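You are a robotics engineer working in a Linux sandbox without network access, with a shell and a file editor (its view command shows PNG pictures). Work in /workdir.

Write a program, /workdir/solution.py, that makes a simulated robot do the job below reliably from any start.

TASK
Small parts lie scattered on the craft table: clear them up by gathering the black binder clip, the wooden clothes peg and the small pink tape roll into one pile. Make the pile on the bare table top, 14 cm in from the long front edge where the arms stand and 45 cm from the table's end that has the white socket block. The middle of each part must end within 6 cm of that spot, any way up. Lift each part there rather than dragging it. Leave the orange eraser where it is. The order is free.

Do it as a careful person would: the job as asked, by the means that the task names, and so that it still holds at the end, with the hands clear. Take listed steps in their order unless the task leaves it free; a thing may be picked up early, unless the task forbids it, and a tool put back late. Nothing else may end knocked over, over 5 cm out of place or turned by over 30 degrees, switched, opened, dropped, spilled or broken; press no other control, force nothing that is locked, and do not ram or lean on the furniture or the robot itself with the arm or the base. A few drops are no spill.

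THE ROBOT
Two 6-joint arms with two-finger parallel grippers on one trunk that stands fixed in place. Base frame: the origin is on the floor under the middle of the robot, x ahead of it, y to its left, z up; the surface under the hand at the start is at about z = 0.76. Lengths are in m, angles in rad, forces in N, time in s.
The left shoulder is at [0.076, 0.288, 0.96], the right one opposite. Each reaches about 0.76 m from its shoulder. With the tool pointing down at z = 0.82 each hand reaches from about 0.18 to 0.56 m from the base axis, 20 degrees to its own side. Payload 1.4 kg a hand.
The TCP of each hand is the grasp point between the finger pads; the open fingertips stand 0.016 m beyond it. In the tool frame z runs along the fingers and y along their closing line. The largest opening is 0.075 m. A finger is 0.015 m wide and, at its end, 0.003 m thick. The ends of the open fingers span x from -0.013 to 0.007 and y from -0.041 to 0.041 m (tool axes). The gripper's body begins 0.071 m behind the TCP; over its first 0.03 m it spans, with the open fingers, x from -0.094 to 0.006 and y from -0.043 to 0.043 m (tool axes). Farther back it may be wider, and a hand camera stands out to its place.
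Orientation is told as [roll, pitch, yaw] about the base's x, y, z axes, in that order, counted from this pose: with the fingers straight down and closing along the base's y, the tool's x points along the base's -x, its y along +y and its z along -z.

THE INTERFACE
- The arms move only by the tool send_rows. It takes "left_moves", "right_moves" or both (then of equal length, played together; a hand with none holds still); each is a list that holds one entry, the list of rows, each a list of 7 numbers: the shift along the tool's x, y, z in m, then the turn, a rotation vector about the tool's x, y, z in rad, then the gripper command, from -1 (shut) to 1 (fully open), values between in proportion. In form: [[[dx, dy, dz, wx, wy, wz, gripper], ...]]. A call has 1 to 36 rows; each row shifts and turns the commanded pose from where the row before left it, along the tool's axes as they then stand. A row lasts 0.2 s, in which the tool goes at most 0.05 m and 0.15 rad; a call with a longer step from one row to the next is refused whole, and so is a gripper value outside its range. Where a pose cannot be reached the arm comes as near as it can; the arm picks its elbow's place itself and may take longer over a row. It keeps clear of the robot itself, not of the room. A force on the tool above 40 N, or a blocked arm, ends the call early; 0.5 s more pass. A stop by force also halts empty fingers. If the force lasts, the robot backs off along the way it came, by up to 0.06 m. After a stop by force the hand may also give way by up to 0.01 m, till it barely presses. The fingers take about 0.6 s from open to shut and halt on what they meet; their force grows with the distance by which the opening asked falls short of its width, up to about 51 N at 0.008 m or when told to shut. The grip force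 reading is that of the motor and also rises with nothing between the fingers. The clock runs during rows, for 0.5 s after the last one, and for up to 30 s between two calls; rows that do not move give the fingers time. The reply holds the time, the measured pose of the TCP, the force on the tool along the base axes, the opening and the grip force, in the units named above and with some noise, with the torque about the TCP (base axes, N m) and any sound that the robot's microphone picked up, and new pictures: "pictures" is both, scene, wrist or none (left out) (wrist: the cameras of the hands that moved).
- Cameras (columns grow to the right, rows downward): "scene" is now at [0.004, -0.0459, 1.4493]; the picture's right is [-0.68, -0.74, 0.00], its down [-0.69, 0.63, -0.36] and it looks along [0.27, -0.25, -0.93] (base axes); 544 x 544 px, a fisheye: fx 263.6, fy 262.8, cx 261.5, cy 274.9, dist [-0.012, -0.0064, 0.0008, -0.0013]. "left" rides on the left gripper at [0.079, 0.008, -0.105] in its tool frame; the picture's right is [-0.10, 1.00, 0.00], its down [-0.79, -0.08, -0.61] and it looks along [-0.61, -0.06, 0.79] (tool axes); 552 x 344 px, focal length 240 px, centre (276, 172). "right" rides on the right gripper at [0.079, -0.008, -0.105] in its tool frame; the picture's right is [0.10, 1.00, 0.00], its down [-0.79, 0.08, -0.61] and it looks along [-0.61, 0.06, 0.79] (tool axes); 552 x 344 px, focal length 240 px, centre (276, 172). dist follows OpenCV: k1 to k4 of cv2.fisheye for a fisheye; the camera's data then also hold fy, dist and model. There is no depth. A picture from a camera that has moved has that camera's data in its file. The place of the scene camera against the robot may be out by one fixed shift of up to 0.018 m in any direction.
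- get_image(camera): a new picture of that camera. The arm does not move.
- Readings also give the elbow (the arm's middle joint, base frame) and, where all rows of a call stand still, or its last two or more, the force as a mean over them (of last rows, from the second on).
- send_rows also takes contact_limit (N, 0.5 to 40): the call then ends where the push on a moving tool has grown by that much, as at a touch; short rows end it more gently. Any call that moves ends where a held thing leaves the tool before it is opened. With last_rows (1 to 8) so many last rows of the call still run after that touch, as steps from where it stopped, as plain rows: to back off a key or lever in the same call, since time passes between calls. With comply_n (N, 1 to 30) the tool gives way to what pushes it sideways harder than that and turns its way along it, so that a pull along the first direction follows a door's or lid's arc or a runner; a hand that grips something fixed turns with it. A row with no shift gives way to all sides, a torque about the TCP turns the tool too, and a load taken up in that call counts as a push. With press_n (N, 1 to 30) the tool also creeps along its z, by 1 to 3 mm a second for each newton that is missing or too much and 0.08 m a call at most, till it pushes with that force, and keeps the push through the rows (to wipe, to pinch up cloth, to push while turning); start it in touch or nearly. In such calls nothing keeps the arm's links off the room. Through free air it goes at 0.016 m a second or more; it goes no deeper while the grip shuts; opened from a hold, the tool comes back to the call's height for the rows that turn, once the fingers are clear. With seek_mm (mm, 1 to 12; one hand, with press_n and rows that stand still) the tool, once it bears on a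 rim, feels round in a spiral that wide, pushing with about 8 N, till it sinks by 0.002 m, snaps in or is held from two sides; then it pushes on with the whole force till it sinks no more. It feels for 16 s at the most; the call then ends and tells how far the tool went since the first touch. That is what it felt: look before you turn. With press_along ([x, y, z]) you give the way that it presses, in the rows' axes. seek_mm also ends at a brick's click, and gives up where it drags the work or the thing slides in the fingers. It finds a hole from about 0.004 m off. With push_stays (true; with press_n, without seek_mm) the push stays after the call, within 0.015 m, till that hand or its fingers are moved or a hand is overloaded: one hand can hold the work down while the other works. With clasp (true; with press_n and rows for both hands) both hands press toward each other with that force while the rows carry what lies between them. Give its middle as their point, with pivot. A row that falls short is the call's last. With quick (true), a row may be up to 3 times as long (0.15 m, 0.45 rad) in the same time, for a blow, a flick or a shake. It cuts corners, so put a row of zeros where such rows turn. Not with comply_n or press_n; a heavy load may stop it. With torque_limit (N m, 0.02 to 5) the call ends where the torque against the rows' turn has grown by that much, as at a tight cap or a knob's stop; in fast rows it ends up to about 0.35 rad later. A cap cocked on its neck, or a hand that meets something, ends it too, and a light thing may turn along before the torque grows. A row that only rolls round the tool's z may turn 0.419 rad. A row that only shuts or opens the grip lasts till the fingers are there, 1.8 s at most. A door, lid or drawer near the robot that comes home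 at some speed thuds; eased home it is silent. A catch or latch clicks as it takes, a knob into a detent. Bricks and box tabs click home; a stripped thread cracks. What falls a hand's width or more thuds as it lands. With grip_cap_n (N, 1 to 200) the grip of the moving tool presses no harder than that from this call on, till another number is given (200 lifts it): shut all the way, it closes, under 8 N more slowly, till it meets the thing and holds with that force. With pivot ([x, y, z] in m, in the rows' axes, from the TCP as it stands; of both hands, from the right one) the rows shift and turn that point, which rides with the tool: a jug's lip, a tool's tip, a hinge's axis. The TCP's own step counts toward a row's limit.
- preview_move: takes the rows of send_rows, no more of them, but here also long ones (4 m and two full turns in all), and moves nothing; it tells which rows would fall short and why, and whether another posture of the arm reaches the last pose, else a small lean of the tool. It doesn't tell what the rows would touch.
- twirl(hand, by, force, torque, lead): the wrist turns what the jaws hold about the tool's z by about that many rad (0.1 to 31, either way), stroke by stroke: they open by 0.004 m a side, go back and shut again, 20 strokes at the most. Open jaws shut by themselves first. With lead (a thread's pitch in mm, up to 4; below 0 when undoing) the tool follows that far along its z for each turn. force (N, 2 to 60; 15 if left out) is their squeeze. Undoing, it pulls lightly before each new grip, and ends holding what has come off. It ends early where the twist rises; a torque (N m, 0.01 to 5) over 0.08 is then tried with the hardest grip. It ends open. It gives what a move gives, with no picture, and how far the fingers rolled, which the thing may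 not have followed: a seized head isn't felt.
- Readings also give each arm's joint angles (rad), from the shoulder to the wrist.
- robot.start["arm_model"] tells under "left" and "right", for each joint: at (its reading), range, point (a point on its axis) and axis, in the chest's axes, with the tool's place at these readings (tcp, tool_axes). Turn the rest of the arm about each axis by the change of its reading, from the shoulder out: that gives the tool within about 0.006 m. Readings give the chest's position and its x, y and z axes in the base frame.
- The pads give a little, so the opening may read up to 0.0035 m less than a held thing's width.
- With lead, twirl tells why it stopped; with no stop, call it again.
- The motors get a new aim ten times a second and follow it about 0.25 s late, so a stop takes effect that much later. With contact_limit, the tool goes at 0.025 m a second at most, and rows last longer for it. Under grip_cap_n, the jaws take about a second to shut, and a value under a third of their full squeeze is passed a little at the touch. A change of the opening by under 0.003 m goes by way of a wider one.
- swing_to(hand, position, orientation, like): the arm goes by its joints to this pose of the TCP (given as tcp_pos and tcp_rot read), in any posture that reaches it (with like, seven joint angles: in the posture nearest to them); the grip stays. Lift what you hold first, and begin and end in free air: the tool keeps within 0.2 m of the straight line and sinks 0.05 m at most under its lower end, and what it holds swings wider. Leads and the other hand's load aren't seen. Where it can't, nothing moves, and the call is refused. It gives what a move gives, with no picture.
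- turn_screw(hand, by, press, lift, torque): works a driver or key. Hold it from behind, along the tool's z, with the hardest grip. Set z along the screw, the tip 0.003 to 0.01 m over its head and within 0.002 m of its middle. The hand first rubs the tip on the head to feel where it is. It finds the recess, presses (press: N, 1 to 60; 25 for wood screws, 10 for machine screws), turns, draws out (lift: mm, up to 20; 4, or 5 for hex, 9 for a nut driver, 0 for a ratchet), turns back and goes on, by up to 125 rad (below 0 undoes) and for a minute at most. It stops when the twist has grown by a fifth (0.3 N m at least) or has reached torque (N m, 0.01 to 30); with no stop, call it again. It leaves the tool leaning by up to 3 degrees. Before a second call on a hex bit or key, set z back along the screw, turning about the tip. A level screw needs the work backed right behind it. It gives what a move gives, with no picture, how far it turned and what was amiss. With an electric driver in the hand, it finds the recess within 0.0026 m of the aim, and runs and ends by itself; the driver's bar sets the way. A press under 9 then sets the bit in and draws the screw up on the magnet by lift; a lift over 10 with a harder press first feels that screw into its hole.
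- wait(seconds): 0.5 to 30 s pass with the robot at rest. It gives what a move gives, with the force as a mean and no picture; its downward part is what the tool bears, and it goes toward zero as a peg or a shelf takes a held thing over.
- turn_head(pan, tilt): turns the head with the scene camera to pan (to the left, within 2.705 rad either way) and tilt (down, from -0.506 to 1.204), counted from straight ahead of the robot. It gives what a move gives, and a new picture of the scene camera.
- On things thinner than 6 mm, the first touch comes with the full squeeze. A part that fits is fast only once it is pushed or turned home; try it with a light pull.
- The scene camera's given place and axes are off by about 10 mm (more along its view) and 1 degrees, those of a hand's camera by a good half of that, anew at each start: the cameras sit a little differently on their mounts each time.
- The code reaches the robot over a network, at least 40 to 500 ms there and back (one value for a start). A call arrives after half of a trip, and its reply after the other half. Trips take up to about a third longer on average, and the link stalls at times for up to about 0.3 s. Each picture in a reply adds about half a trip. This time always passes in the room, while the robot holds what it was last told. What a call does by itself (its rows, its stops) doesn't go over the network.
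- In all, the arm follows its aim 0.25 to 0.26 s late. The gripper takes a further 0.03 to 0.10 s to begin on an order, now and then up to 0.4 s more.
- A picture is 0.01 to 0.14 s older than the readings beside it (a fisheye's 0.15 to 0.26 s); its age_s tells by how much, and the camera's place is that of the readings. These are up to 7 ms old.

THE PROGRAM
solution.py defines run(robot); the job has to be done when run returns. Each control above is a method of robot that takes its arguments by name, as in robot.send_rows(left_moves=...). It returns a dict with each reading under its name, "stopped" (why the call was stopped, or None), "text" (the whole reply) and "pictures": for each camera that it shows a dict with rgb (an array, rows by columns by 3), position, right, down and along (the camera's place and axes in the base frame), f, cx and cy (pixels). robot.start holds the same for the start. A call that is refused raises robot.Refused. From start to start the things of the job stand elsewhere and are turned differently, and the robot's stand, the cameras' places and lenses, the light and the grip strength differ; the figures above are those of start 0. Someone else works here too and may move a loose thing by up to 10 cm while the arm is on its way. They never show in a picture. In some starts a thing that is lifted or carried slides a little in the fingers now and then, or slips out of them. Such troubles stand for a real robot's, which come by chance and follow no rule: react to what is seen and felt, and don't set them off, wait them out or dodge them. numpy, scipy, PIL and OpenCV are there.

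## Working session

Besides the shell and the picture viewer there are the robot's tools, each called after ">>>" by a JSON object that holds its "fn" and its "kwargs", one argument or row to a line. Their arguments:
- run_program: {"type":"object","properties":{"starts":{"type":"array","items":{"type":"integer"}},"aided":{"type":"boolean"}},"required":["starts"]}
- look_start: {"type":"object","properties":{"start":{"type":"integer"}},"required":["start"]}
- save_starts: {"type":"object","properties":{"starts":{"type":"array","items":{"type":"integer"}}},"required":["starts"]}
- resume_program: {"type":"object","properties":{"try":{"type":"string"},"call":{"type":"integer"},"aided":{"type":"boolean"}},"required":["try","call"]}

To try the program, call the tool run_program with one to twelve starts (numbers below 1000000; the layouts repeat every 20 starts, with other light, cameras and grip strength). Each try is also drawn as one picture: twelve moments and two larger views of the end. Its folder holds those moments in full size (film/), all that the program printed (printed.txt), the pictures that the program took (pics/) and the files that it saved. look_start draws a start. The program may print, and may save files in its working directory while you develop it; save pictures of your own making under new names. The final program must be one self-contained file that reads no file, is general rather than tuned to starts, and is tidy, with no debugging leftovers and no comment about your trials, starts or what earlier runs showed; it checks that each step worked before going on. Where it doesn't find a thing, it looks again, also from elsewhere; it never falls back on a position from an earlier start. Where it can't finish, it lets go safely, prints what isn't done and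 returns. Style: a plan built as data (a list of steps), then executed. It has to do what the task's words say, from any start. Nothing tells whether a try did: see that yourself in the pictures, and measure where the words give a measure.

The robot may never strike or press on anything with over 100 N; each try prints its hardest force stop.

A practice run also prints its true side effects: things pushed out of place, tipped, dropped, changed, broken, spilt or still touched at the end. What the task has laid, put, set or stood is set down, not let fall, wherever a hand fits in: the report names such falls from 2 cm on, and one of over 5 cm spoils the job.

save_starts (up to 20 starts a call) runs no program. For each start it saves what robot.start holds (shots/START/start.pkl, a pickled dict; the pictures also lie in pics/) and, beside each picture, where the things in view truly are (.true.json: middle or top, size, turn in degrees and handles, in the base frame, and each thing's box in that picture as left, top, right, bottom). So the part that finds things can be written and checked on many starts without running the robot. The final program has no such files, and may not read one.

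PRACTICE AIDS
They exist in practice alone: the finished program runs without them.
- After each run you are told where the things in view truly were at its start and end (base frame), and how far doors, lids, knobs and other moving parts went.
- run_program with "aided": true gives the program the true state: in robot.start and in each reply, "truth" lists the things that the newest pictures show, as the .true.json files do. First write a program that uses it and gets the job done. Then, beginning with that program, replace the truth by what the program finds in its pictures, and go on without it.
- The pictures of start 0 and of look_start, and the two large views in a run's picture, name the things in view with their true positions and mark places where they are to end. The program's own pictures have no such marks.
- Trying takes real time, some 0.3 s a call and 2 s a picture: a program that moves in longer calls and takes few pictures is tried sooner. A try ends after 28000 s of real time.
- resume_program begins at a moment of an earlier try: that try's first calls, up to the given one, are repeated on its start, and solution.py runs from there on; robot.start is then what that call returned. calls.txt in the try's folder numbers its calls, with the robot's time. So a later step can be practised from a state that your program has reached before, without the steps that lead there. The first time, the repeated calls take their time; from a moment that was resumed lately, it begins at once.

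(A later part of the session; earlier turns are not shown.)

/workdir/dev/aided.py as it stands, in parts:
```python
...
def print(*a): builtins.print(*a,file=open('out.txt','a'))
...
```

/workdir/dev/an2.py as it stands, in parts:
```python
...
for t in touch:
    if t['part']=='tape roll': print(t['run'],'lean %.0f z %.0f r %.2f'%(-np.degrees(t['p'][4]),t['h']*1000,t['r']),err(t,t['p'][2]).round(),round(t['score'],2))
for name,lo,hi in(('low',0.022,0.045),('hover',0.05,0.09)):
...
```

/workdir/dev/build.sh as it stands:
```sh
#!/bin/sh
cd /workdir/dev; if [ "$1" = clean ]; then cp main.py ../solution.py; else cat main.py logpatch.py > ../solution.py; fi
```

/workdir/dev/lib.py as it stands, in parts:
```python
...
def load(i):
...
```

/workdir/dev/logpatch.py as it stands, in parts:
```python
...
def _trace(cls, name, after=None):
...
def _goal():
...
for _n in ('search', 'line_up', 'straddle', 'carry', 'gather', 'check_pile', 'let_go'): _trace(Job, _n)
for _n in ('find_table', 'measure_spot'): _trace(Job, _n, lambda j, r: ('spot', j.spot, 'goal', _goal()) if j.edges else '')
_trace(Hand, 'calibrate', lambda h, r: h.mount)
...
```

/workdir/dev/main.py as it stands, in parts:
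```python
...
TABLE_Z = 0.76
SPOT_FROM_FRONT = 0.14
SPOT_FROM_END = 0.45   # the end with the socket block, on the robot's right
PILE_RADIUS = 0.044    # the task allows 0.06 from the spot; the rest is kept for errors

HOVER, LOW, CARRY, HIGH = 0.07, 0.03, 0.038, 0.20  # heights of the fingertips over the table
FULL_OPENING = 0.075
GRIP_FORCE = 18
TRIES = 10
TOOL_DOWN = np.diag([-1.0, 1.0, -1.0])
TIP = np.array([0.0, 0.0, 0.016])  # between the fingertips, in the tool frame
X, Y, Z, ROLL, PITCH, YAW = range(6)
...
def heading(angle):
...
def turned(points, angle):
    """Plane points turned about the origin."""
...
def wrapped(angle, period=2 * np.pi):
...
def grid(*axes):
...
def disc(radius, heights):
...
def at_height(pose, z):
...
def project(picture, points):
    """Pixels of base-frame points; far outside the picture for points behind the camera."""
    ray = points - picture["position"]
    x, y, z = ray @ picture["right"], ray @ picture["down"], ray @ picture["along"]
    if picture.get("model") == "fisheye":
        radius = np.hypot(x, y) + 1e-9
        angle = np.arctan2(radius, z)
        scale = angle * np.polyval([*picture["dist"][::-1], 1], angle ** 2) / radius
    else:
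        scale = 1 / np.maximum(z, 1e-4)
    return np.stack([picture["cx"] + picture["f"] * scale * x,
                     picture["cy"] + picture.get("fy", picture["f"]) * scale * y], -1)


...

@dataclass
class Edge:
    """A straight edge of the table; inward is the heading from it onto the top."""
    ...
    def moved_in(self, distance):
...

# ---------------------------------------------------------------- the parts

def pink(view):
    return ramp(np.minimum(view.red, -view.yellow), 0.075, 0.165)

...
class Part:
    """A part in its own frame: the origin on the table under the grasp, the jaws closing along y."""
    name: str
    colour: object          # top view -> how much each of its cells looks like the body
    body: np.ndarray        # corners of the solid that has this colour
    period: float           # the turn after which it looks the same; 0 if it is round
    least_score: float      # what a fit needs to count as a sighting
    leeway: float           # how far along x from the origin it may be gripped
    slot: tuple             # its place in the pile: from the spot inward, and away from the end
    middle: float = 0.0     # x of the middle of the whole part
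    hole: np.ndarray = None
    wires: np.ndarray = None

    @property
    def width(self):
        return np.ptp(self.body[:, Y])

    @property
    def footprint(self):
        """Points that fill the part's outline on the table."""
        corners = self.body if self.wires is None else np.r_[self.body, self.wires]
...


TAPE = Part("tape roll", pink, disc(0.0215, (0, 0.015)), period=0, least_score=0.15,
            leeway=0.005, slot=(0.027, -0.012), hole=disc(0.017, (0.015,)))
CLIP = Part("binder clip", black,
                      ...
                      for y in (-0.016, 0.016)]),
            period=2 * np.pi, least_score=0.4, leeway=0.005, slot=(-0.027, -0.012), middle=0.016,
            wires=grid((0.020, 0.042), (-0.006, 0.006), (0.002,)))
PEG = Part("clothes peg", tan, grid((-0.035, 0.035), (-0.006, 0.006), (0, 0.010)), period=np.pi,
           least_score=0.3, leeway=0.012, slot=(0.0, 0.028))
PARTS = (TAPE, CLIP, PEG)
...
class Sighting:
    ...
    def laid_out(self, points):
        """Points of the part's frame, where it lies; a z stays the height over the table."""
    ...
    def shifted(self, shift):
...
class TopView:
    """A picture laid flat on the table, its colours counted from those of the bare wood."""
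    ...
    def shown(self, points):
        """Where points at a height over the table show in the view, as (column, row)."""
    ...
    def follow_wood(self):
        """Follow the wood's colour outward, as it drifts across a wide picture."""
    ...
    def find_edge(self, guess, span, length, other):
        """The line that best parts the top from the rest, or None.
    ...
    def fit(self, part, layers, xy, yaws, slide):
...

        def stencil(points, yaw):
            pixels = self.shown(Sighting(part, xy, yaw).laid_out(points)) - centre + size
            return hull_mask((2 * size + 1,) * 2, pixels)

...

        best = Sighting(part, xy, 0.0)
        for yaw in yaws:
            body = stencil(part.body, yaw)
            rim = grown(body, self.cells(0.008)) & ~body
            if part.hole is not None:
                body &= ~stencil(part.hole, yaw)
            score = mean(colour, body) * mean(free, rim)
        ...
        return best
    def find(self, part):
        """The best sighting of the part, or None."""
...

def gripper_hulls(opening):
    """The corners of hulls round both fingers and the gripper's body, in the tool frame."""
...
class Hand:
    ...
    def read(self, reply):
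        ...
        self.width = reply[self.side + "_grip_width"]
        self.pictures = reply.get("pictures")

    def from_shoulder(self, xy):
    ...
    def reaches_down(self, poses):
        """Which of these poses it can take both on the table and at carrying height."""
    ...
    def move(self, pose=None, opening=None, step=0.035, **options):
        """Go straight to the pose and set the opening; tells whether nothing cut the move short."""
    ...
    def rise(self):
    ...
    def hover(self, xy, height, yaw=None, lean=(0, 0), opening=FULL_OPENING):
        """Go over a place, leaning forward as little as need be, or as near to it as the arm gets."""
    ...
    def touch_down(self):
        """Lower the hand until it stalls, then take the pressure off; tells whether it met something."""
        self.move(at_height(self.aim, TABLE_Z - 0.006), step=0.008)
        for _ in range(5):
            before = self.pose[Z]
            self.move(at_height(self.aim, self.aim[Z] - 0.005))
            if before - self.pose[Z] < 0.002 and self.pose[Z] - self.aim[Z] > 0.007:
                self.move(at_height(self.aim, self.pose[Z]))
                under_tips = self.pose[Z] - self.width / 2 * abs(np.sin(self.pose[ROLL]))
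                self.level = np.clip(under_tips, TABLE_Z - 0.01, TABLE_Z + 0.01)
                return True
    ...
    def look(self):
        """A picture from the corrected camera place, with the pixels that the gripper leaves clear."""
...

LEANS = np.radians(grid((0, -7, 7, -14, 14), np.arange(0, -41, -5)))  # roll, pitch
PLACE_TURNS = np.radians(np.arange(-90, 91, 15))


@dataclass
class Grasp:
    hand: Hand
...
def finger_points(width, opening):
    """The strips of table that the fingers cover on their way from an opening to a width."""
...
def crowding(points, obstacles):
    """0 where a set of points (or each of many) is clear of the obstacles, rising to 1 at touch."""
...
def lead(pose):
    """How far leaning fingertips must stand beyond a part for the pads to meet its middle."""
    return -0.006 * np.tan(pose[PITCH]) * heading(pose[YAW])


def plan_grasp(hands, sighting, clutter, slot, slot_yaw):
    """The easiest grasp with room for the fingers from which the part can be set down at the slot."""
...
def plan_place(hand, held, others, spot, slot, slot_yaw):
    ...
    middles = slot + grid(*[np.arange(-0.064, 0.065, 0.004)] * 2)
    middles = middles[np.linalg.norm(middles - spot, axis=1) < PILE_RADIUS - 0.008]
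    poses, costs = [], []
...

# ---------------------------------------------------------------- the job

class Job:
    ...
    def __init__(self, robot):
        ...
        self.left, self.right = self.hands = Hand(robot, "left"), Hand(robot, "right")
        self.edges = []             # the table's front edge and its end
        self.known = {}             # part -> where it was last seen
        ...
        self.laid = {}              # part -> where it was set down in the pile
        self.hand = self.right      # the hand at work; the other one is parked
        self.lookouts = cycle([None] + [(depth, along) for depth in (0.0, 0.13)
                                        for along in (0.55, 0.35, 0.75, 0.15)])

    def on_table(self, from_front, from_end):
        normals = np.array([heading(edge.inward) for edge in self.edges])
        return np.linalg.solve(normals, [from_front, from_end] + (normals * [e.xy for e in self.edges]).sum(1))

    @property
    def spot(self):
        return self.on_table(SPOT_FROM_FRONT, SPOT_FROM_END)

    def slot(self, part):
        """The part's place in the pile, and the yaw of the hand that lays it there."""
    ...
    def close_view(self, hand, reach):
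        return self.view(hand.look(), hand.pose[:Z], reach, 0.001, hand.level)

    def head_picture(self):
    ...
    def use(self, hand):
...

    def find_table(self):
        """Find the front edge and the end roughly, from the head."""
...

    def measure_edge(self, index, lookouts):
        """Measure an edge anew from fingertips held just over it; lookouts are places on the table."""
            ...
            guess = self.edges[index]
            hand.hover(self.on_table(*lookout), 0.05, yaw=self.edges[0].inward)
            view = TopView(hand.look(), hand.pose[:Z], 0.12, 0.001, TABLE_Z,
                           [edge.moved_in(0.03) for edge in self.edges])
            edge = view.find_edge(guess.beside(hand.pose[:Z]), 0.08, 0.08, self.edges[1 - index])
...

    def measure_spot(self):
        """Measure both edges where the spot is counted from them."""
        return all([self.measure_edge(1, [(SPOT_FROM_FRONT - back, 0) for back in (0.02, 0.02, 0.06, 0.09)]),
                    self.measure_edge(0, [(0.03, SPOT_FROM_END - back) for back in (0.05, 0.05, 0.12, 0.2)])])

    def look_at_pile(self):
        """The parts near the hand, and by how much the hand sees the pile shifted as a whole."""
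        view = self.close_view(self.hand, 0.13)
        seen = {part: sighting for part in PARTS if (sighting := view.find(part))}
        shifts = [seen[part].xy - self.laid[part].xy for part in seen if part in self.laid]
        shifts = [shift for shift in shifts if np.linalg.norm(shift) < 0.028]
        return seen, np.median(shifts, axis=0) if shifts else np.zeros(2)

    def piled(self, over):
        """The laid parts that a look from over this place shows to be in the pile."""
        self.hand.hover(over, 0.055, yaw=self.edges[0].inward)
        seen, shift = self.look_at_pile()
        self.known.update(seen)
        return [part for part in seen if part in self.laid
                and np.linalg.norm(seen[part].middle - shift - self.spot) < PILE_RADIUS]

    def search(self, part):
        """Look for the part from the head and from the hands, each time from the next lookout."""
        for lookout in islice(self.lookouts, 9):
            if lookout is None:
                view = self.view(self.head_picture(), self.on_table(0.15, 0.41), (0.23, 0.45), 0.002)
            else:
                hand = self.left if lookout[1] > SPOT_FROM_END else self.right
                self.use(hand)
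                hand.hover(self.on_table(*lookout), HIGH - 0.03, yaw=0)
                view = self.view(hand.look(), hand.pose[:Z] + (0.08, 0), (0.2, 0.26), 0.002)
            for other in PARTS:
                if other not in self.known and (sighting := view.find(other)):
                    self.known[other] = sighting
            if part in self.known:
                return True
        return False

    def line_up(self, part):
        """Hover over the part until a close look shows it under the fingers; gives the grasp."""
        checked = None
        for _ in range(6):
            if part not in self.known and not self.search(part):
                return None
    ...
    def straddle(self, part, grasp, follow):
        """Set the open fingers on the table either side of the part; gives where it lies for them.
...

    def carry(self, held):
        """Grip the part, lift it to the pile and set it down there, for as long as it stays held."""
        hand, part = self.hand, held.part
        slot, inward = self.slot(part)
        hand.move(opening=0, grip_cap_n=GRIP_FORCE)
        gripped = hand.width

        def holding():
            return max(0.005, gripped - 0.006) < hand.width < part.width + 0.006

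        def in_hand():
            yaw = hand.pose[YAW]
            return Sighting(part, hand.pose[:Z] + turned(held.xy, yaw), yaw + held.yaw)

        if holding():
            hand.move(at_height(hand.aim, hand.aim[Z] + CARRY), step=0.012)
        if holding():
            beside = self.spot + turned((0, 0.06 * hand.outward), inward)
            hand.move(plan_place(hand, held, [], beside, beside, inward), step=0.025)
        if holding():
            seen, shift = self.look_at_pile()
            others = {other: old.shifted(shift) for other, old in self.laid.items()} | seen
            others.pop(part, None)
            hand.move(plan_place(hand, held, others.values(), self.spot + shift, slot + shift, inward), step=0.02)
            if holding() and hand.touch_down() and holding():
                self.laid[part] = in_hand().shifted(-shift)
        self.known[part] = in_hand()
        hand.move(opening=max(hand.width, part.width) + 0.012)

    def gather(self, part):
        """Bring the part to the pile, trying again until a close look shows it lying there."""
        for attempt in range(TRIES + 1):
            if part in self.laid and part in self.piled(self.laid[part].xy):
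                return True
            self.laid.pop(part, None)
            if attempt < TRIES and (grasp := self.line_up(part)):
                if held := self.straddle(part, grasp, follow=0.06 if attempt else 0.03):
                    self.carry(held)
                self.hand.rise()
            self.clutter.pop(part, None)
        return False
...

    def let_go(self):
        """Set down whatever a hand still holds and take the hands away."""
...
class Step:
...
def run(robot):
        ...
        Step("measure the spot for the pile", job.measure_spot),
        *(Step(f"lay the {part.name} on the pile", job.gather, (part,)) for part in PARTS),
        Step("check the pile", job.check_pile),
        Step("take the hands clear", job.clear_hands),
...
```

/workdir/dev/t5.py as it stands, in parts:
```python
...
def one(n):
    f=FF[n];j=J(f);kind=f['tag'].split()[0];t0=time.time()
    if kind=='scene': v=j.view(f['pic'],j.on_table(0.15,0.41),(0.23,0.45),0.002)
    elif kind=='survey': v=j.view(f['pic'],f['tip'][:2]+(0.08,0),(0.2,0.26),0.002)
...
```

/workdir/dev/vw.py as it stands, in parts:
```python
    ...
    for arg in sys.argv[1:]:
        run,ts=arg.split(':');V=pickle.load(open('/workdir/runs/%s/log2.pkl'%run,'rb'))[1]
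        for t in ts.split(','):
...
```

```bash
cd /workdir/dev; cp main.py main_v2.py; python - <<'E'
s=open('main.py').read()
def rep(a,b):
    global s
    assert s.count(a)==1,(s.count(a),a)
    s=s.replace(a,b)
def between(a,b,new):
    global s
    i=s.index(a);j=s.index(b,i);s=s[:i]+new+s[j:]
rep('''PILE_RADIUS = 0.044    # the task allows 0.06 from the spot; the rest is kept for errors
''','''AIM_RADIUS = 0.036     # parts are laid within this of the spot ...
PILE_RADIUS = 0.047    # ... and must be seen within this; the rest of the 0.06 is kept for errors
HEAD_WEIGHT = 0.7      # how much the head camera's measure of the spot counts against the arm's
''')
rep('''FULL_OPENING = 0.075
''','''SAG = 0.004            # how much lower a hand hangs than it stands, at the same readings
FULL_OPENING = 0.075
''')
rep('< PILE_RADIUS - 0.008]','< AIM_RADIUS]')
rep('slot=(0.027, -0.012), hole=disc(0.017, (0.015,)))','slot=(0.028, -0.014), hole=disc(0.017, (0.015,)), stretches=(0.7, 0.85, 1, 1.15, 1.3))')
rep('slot=(-0.027, -0.012)','slot=(-0.028, -0.014)')
rep('slot=(0.0, 0.028)','slot=(0.0, 0.026)')
rep('''    wires: np.ndarray = None
''','''    wires: np.ndarray = None
    stretches: tuple = (1,)  # factors on its height, which a flat look shows wrongly
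''')
rep('''        def stencil(points, yaw):
            pixels = self.shown(Sighting(part, xy, yaw).laid_out(points)) - centre + size
''','''        def stencil(points, yaw, stretch=1):
            pixels = self.shown(Sighting(part, xy, yaw).laid_out(points * (1, 1, stretch))) - centre + size
''')
rep('''        for yaw in yaws:
            body = stencil(part.body, yaw)
''','''        for yaw, stretch in product(yaws, part.stretches):
            body = stencil(part.body, yaw, stretch)
''')
rep('stencil(part.hole, yaw)','stencil(part.hole, yaw, stretch)')
# hand
rep('''        self.pictures = reply.get("pictures")
''','''        self.support = reply[self.side + "_wrist_force"][Z]
        self.pictures = reply.get("pictures")
''')
rep('''            if before - self.pose[Z] < 0.002 and self.pose[Z] - self.aim[Z] > 0.007:
''','''            lag = self.pose[Z] - self.aim[Z]
            if before - self.pose[Z] < 0.002 and lag > (0.007 if self.support > 6 else 0.012):
''')
rep('for _ in range(5):\n            before','for _ in range(6):\n            before')
rep('np.clip(under_tips, TABLE_Z - 0.01, TABLE_Z + 0.01)','np.clip(under_tips, TABLE_Z - 0.012, TABLE_Z + 0.015)')
rep('return -0.006 * np.tan','return -0.008 * np.tan')
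rep('''        return self.view(hand.look(), hand.pose[:Z], reach, 0.001, hand.level)
''','''        picture = hand.look()
        return self.view(picture, hand.pose[:Z], reach, 0.001, min(hand.level + SAG, hand.pose[Z]))
''')
rep('0.12, 0.001, TABLE_Z,\n','0.12, 0.001, hand.level + SAG,\n')
# planning
between('LEANS = np.radians','@dataclass\nclass Grasp','''LEANS = np.radians(grid((0, -7, 7, -14, 14), np.arange(0, -41, -5)))  # roll, pitch
TURNS = np.radians(np.arange(-90, 91, 15))
TILTS = np.radians((0, 5, 10))  # how much further a hand may lean to set a part down


''')
between('def plan_grasp(','# ---------------------------------------------------------------- the job','''def placing_costs(hand, part, slot, slot_yaw):
    """For each lean of a grasp, how awkward it is to set the part down at the slot."""
    far_slot = slot + 0.015 * heading(hand.bearing(slot))
    poses = np.array([[(*far_slot, 0, *lean, slot_yaw + turn) for turn in TURNS] for lean in LEANS])
    costs = np.where(hand.reaches_down(poses), 0.4 * abs(TURNS) * bool(part.period), np.inf).min(1)
    rolls, tilts = (LEANS[:, None] - LEANS).transpose(2, 0, 1)
    return np.where((rolls == 0) & (tilts >= 0) & (tilts < TILTS[-1] + 0.01), costs + 3 * tilts, np.inf).min(1)


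def plan_grasp(hands, sighting, clutter, slot, slot_yaw):
    """The easiest grasp with room for the fingers from which the part can be set down at the slot.

    If there is none, the part is allowed to be a little nearer than it seems.
    """
    part, obstacles = sighting.part, cKDTree(clutter)
    lean_costs = {hand: placing_costs(hand, part, slot, slot_yaw) + 8 * abs(LEANS[:, 0]) + 2.5 * LEANS[:, 1] ** 2
                  for hand in hands}
    best, best_cost = None, np.inf
    for nearer, hand in product((0, 0.015, 0.03), hands):
        if best_cost < 100 * nearer:
            break
        bearing = hand.bearing(sighting.xy)
        turns = wrapped(sighting.yaw - bearing + np.array([0, np.pi])) if part.period else TURNS
        xy = sighting.xy - nearer * heading(bearing)
        poses = np.array([[(*xy, TABLE_Z, *lean, bearing + turn) for lean in LEANS] for turn in turns])
        for turn, options, reachable in zip(turns, poses, hand.reaches_down(poses)):
            costs = np.where(reachable, lean_costs[hand], np.inf)
            pose = options[costs.argmin()]
            pose[:Z] = sighting.xy + lead(pose)
            effort = costs.min() + 0.2 * abs(turn) + 4 * np.linalg.norm(hand.from_shoulder(xy)) + 200 * nearer
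            if np.linalg.norm(hand.pose[:Z] - sighting.xy) < 0.05:
                effort += 0.3 * abs(pose[YAW] - hand.pose[YAW]) - 1.2
            for spare in (0.03, 0.02, 0.012):
                fingers = sighting.xy + turned(finger_points(part.width, part.width + spare), pose[YAW])
                cost = effort + 1.5 * crowding(fingers, obstacles) - 30 * spare
                if cost < best_cost:
                    best, best_cost = Grasp(hand, pose, part.width + spare), cost
    return best


def plan_place(hand, held, lean, others, spot, slot, slot_yaw):
    """The pose that lays the held part nearest to its slot, clear of the others.

    The held part is given relative to the fingertips and the hand's yaw; lean is that of its grasp.
    """
    part = held.part
    obstacles = cKDTree(np.concatenate([np.empty((0, 2))] + [o.laid_out(o.part.footprint) for o in others]))
    covered = np.r_[held.laid_out(part.footprint), finger_points(part.width, part.width + 0.012)]
    middles = slot + grid(*[np.arange(-0.064, 0.065, 0.004)] * 2)
    middles = middles[np.linalg.norm(middles - spot, axis=1) < AIM_RADIUS]
    poses, costs = [], []
    for turn in TURNS:
        tips = middles - turned(held.middle, slot_yaw + turn)
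        cost = np.linalg.norm(middles - slot, axis=1) + 0.015 * abs(turn)
        cost += 0.06 * crowding(tips[:, None] + turned(covered, slot_yaw + turn), obstacles)
        for tilt in TILTS[TILTS - lean[1] < 0.72]:
            poses.append((*tips[cost.argmin()], hand.aim[Z], lean[0], lean[1] - tilt, slot_yaw + turn))
            costs.append(cost.min() + 0.06 * tilt)
    poses = np.array(poses)
    stretch = abs(poses[:, YAW] - hand.bearing(slot)) + poses[:, PITCH]
    return poses[np.where(hand.reaches_down(poses), costs, 2 + stretch).argmin()]


''')
# table edges from the head
rep('''def gripper_hulls(opening):''','''def table_edges(picture):
    """The table's front edge and its right end as a picture from the head shows them, or None."""
    on_top = [Edge(np.array([0.40, 0.0]), 0.0), Edge(np.array([0.0, -0.3]), np.pi / 2)]
    view = TopView(picture, (0.45, -0.15), (0.32, 0.55), 0.002, TABLE_Z, on_top)
    view.follow_wood()
    front = view.find_edge(Edge(np.array([0.33, 0.0]), 0.0), 0.13, 0.35, on_top[1])
    if not front:
        return None
    square = front.inward + np.pi / 2
    end = view.find_edge(Edge(front.beside((0.33, -0.45)).moved_in(0.1).xy, square), 0.15, 0.1, front)
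    return end and [front, Edge(end.xy, square)]


def gripper_hulls(opening):''')
rep('''

# ---------------------------------------------------------------- the parts
''','''

def on_table(edges, from_front, from_end):
    """The point that lies so far in from the front edge and from the end."""
    normals = np.array([heading(edge.inward) for edge in edges])
    return np.linalg.solve(normals, (from_front, from_end) + (normals * [edge.xy for edge in edges]).sum(1))


# ---------------------------------------------------------------- the parts
''')
between('        self.edges = []             # the','    def slot(self, part)','''        self.hand = self.right  # the hand at work; the other one is parked
        self.edges = []         # the table's front edge and its end
        self.spot = None
        self.known = {}         # part -> where it was last seen
        self.clutter = {}       # part -> what was last seen lying round it
        self.brought = set()    # the parts that have been lifted to the pile and set down
        self.landmarks = {}     # part -> where it was then seen in the pile
        self.lookouts = cycle([None] + [(depth, along) for depth in (0.0, 0.13)
                                        for along in (0.55, 0.35, 0.75, 0.15)])

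''')
s=s.replace('self.on_table(*lookout)','on_table(self.edges, *lookout)').replace('self.on_table(0.15, 0.41)','on_table(self.edges, 0.15, 0.41)')
between('    def find_table(self)','    def measure_edge(','''    def surveys(self):
        """Pictures from the head, turned a new way each time, with the edges that they show."""
        for pan, tilt in ((-0.1, 1.0), (-0.5, 1.1), (0.2, 0.85)):
            self.robot.turn_head(pan=pan, tilt=tilt)
            picture = self.head_picture()
            if edges := table_edges(picture):
                yield picture, edges

    def find_table(self):
        _, self.edges = next(self.surveys(), (None, []))
        return bool(self.edges)

''')
between('    def measure_spot(self)','    def search(self','''    def measure_spot(self):
        """Measure both edges with a hand, where the spot is counted from them."""
        end = self.measure_edge(1, [(SPOT_FROM_FRONT - back, 0) for back in (0.02, 0.02, 0.06, 0.09)])
        front = self.measure_edge(0, [(0.03, SPOT_FROM_END - back) for back in (0.05, 0.05, 0.12, 0.2)])
        self.spot = on_table(self.edges, SPOT_FROM_FRONT, SPOT_FROM_END)
        return end and front

    def correct_spot(self, part):
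        """Weigh in the head's measure of the spot, counted from a part that lies in the pile."""
        for picture, edges in self.surveys() if part in self.landmarks else ():
            spot = on_table(edges, SPOT_FROM_FRONT, SPOT_FROM_END)
            sighting = TopView(picture, spot, 0.13, 0.002, TABLE_Z, edges).find(part)
            if not sighting:
                continue
            error = (spot - sighting.xy) - (self.spot - self.landmarks[part].xy)
            if np.linalg.norm(error) < 0.05:
                self.spot = self.spot + HEAD_WEIGHT * error
                if np.linalg.norm(self.landmarks[part].middle - self.slot(part)[0]) > 0.011:
                    self.brought.remove(part)
                return True
        return False

    def look_at_pile(self):
        """The parts near the hand, and by how much the hand sees the pile shifted as a whole."""
        view = self.close_view(self.hand, 0.13)
        seen = {part: sighting for part in PARTS if (sighting := view.find(part))}
        shifts = [seen[part].xy - self.landmarks[part].xy for part in seen if part in self.landmarks]
        shifts = [shift for shift in shifts if np.linalg.norm(shift) < 0.028]
        return seen, np.median(shifts, axis=0) if shifts else np.zeros(2)

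    def piled(self):
        """The brought parts that a look from here shows to lie in the pile."""
        seen, shift = self.look_at_pile()
        self.known.update(seen)
        piled = [part for part in seen if part in self.brought
                 and np.linalg.norm(seen[part].middle - shift - self.spot) < PILE_RADIUS]
        for part in piled:
            self.landmarks.setdefault(part, seen[part].shifted(-shift))
        return piled

    def piled_from_above(self, xy):
        self.hand.hover(xy, 0.055, yaw=self.edges[0].inward)
        return self.piled()

''')
between('    def carry(self','    def let_go','''    def carry(self, held):
        """Grip the part, lift it to the pile and set it down there, for as long as it stays held."""
        hand, part, lean = self.hand, held.part, self.hand.aim[ROLL:YAW]
        slot, inward = self.slot(part)
        hand.move(opening=0, grip_cap_n=GRIP_FORCE)
        gripped = hand.width

        def holding():
            return max(0.005, gripped - 0.006) < hand.width < part.width + 0.006

        if holding():
            hand.move(at_height(hand.aim, hand.aim[Z] + CARRY), step=0.012)
        if holding():
            beside = self.spot + turned((0, 0.06 * hand.outward), inward)
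            hand.move(plan_place(hand, held, lean, [], beside, beside, inward), step=0.025)
        if holding():
            seen, shift = self.look_at_pile()
            others = {other: landmark.shifted(shift) for other, landmark in self.landmarks.items()} | seen
            others.pop(part, None)
            hand.move(plan_place(hand, held, lean, others.values(), self.spot + shift, slot + shift, inward),
                      step=0.02)
        if holding() and hand.touch_down() and holding():
            self.brought.add(part)
        yaw = hand.pose[YAW]
        self.known[part] = Sighting(part, hand.pose[:Z] + turned(held.xy, yaw), yaw + held.yaw)
        hand.move(opening=max(hand.width, part.width) + 0.012)

    def gather(self, part):
        """Bring the part to the pile, trying again until a close look shows it lying there."""
        for attempt in range(TRIES):
            if part in self.brought and part in self.piled_from_above(self.known[part].xy):
                return True
            self.brought.discard(part)
            self.landmarks.pop(part, None)
            self.clutter.pop(part, None)
            if grasp := self.line_up(part):
                if held := self.straddle(part, grasp, follow=0.06 if attempt else 0.03):
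                    self.carry(held)
                self.hand.rise()
                if part in self.brought and part in self.piled():
                    return True
        return False

    def check_pile(self):
        """Look the whole pile over and put right any part that is not in it."""
        for _ in range(2):
            self.use(self.right)
            piled = self.piled_from_above(self.spot)
            done = all([self.gather(part) for part in PARTS if part not in piled])
            if len(piled) == len(PARTS):
                break
        return done

''')
rep('''        *(Step(f"lay the {part.name} on the pile", job.gather, (part,)) for part in PARTS),
''','''        Step(f"begin the pile with the {TAPE.name}", job.gather, (TAPE,)),
        Step("check the spot from the head", job.correct_spot, (TAPE,)),
        *(Step(f"have the {part.name} in the pile", job.gather, (part,)) for part in PARTS),
''')
open('main.py','w').write(s)
l=open('logpatch.py').read()
l=l.replace("for _n in ('find_table', 'measure_spot'): _trace(Job, _n, lambda j, r: ('spot', j.spot, 'goal', _goal()) if j.edges else '')","for _n in ('correct_spot', 'measure_spot'): _trace(Job, _n, lambda j, r, *a: ('spot', j.spot, 'goal', _goal()))")
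open('logpatch.py','w').write(l)
t=open('t5.py').read().replace("j.on_table(0.15,0.41)","on_table(j.edges,0.15,0.41)");open('t5.py','w').write(t)
E
cat > t10.py <<'E'
import pickle,glob,re
from main import *
from sc import truth
np.set_printoptions(precision=0,suppress=True,linewidth=200)
# sensitivity of the tape fit at touch to a pitch error about the fingertips
for run,ts in(('008_start21',(76,)),('008_start22',None),('008_start27',(61.7,96.9,114.9,150.9)),('008_start31',(75.2,))):
    L,V=pickle.load(open('/workdir/runs/%s/log2.pkl'%run,'rb'))
    if ts is None: ts=[r['t'] for r in V if r['reach']==0.09][1:2]
    for t in ts:
        r=min(V,key=lambda r:abs(r['t']-t));o=L[r['call']][2];a=o['right_tcp_rot'];R=Rotation.from_euler('xyz',a).as_matrix()@TOOL_DOWN;tip=o['right_tcp_pos']+R@TIP
        for st in((1,),(0.7,0.85,1,1.15,1.3)):
            TAPE.stretches=st;out=[]
            for d in(-6,-3,0,3,6):
                Q=Rotation.from_rotvec(R[:,1]*np.radians(d)).as_matrix();p=dict(r['pic']);p['position']=tip+Q@(p['position']-tip)
                for k in('right','down','along'):p[k]=Q@p[k]
                s=TopView(p,r['centre'],0.09,0.001,tip[2],[Edge(*e) for e in r['edges']]).find(TAPE)
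                out.append('%+3.0f/%.2f'%(turned(s.xy-tip[:2],-a[2])[0]*1000,s.score) if s else ' none   ')
            print(run,t,'lean %.0f'%np.degrees(-a[1]),len(st),*out)
E
python t10.py
```

```text
008_start21 76 lean 41 1 -21/0.27 -15/0.30 -13/0.32  -8/0.28  -3/0.24
008_start21 76 lean 41 5 -20/0.30 -12/0.31 -13/0.32  -6/0.28  -2/0.26
008_start22 64.2 lean 26 1 -17/0.43 -16/0.51 -15/0.55 -13/0.56 -13/0.53
008_start22 64.2 lean 26 5 -22/0.42 -16/0.51 -15/0.55 -13/0.56 -10/0.58
008_start27 61.7 lean 41 1  -5/0.29 -11/0.24  -5/0.18  none     none   
008_start27 61.7 lean 41 5  -1/0.30 -11/0.24 -11/0.18  -5/0.17  none   
008_start27 96.9 lean 41 1 -27/0.20 -20/0.19 -14/0.16  none     none   
008_start27 96.9 lean 41 5 -13/0.21 -20/0.19 -13/0.16 -13/0.15  none   
008_start27 114.9 lean 41 1  -4/0.33  -2/0.25  +3/0.20  +7/0.16  none   
008_start27 114.9 lean 41 5  -4/0.33  -2/0.25  +2/0.20  +0/0.17  none   
008_start27 150.9 lean 41 1 -27/0.21 -19/0.19 -14/0.18  -8/0.15  none   
008_start27 150.9 lean 41 5 -13/0.21 -19/0.19 -11/0.17 -13/0.16 -11/0.15
008_start31 75.2 lean 20 1  -7/0.29  -4/0.42  -4/0.55  -4/0.60  -3/0.63
008_start31 75.2 lean 20 5 -11/0.42  -6/0.50  -4/0.55  -4/0.60  -3/0.63
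```

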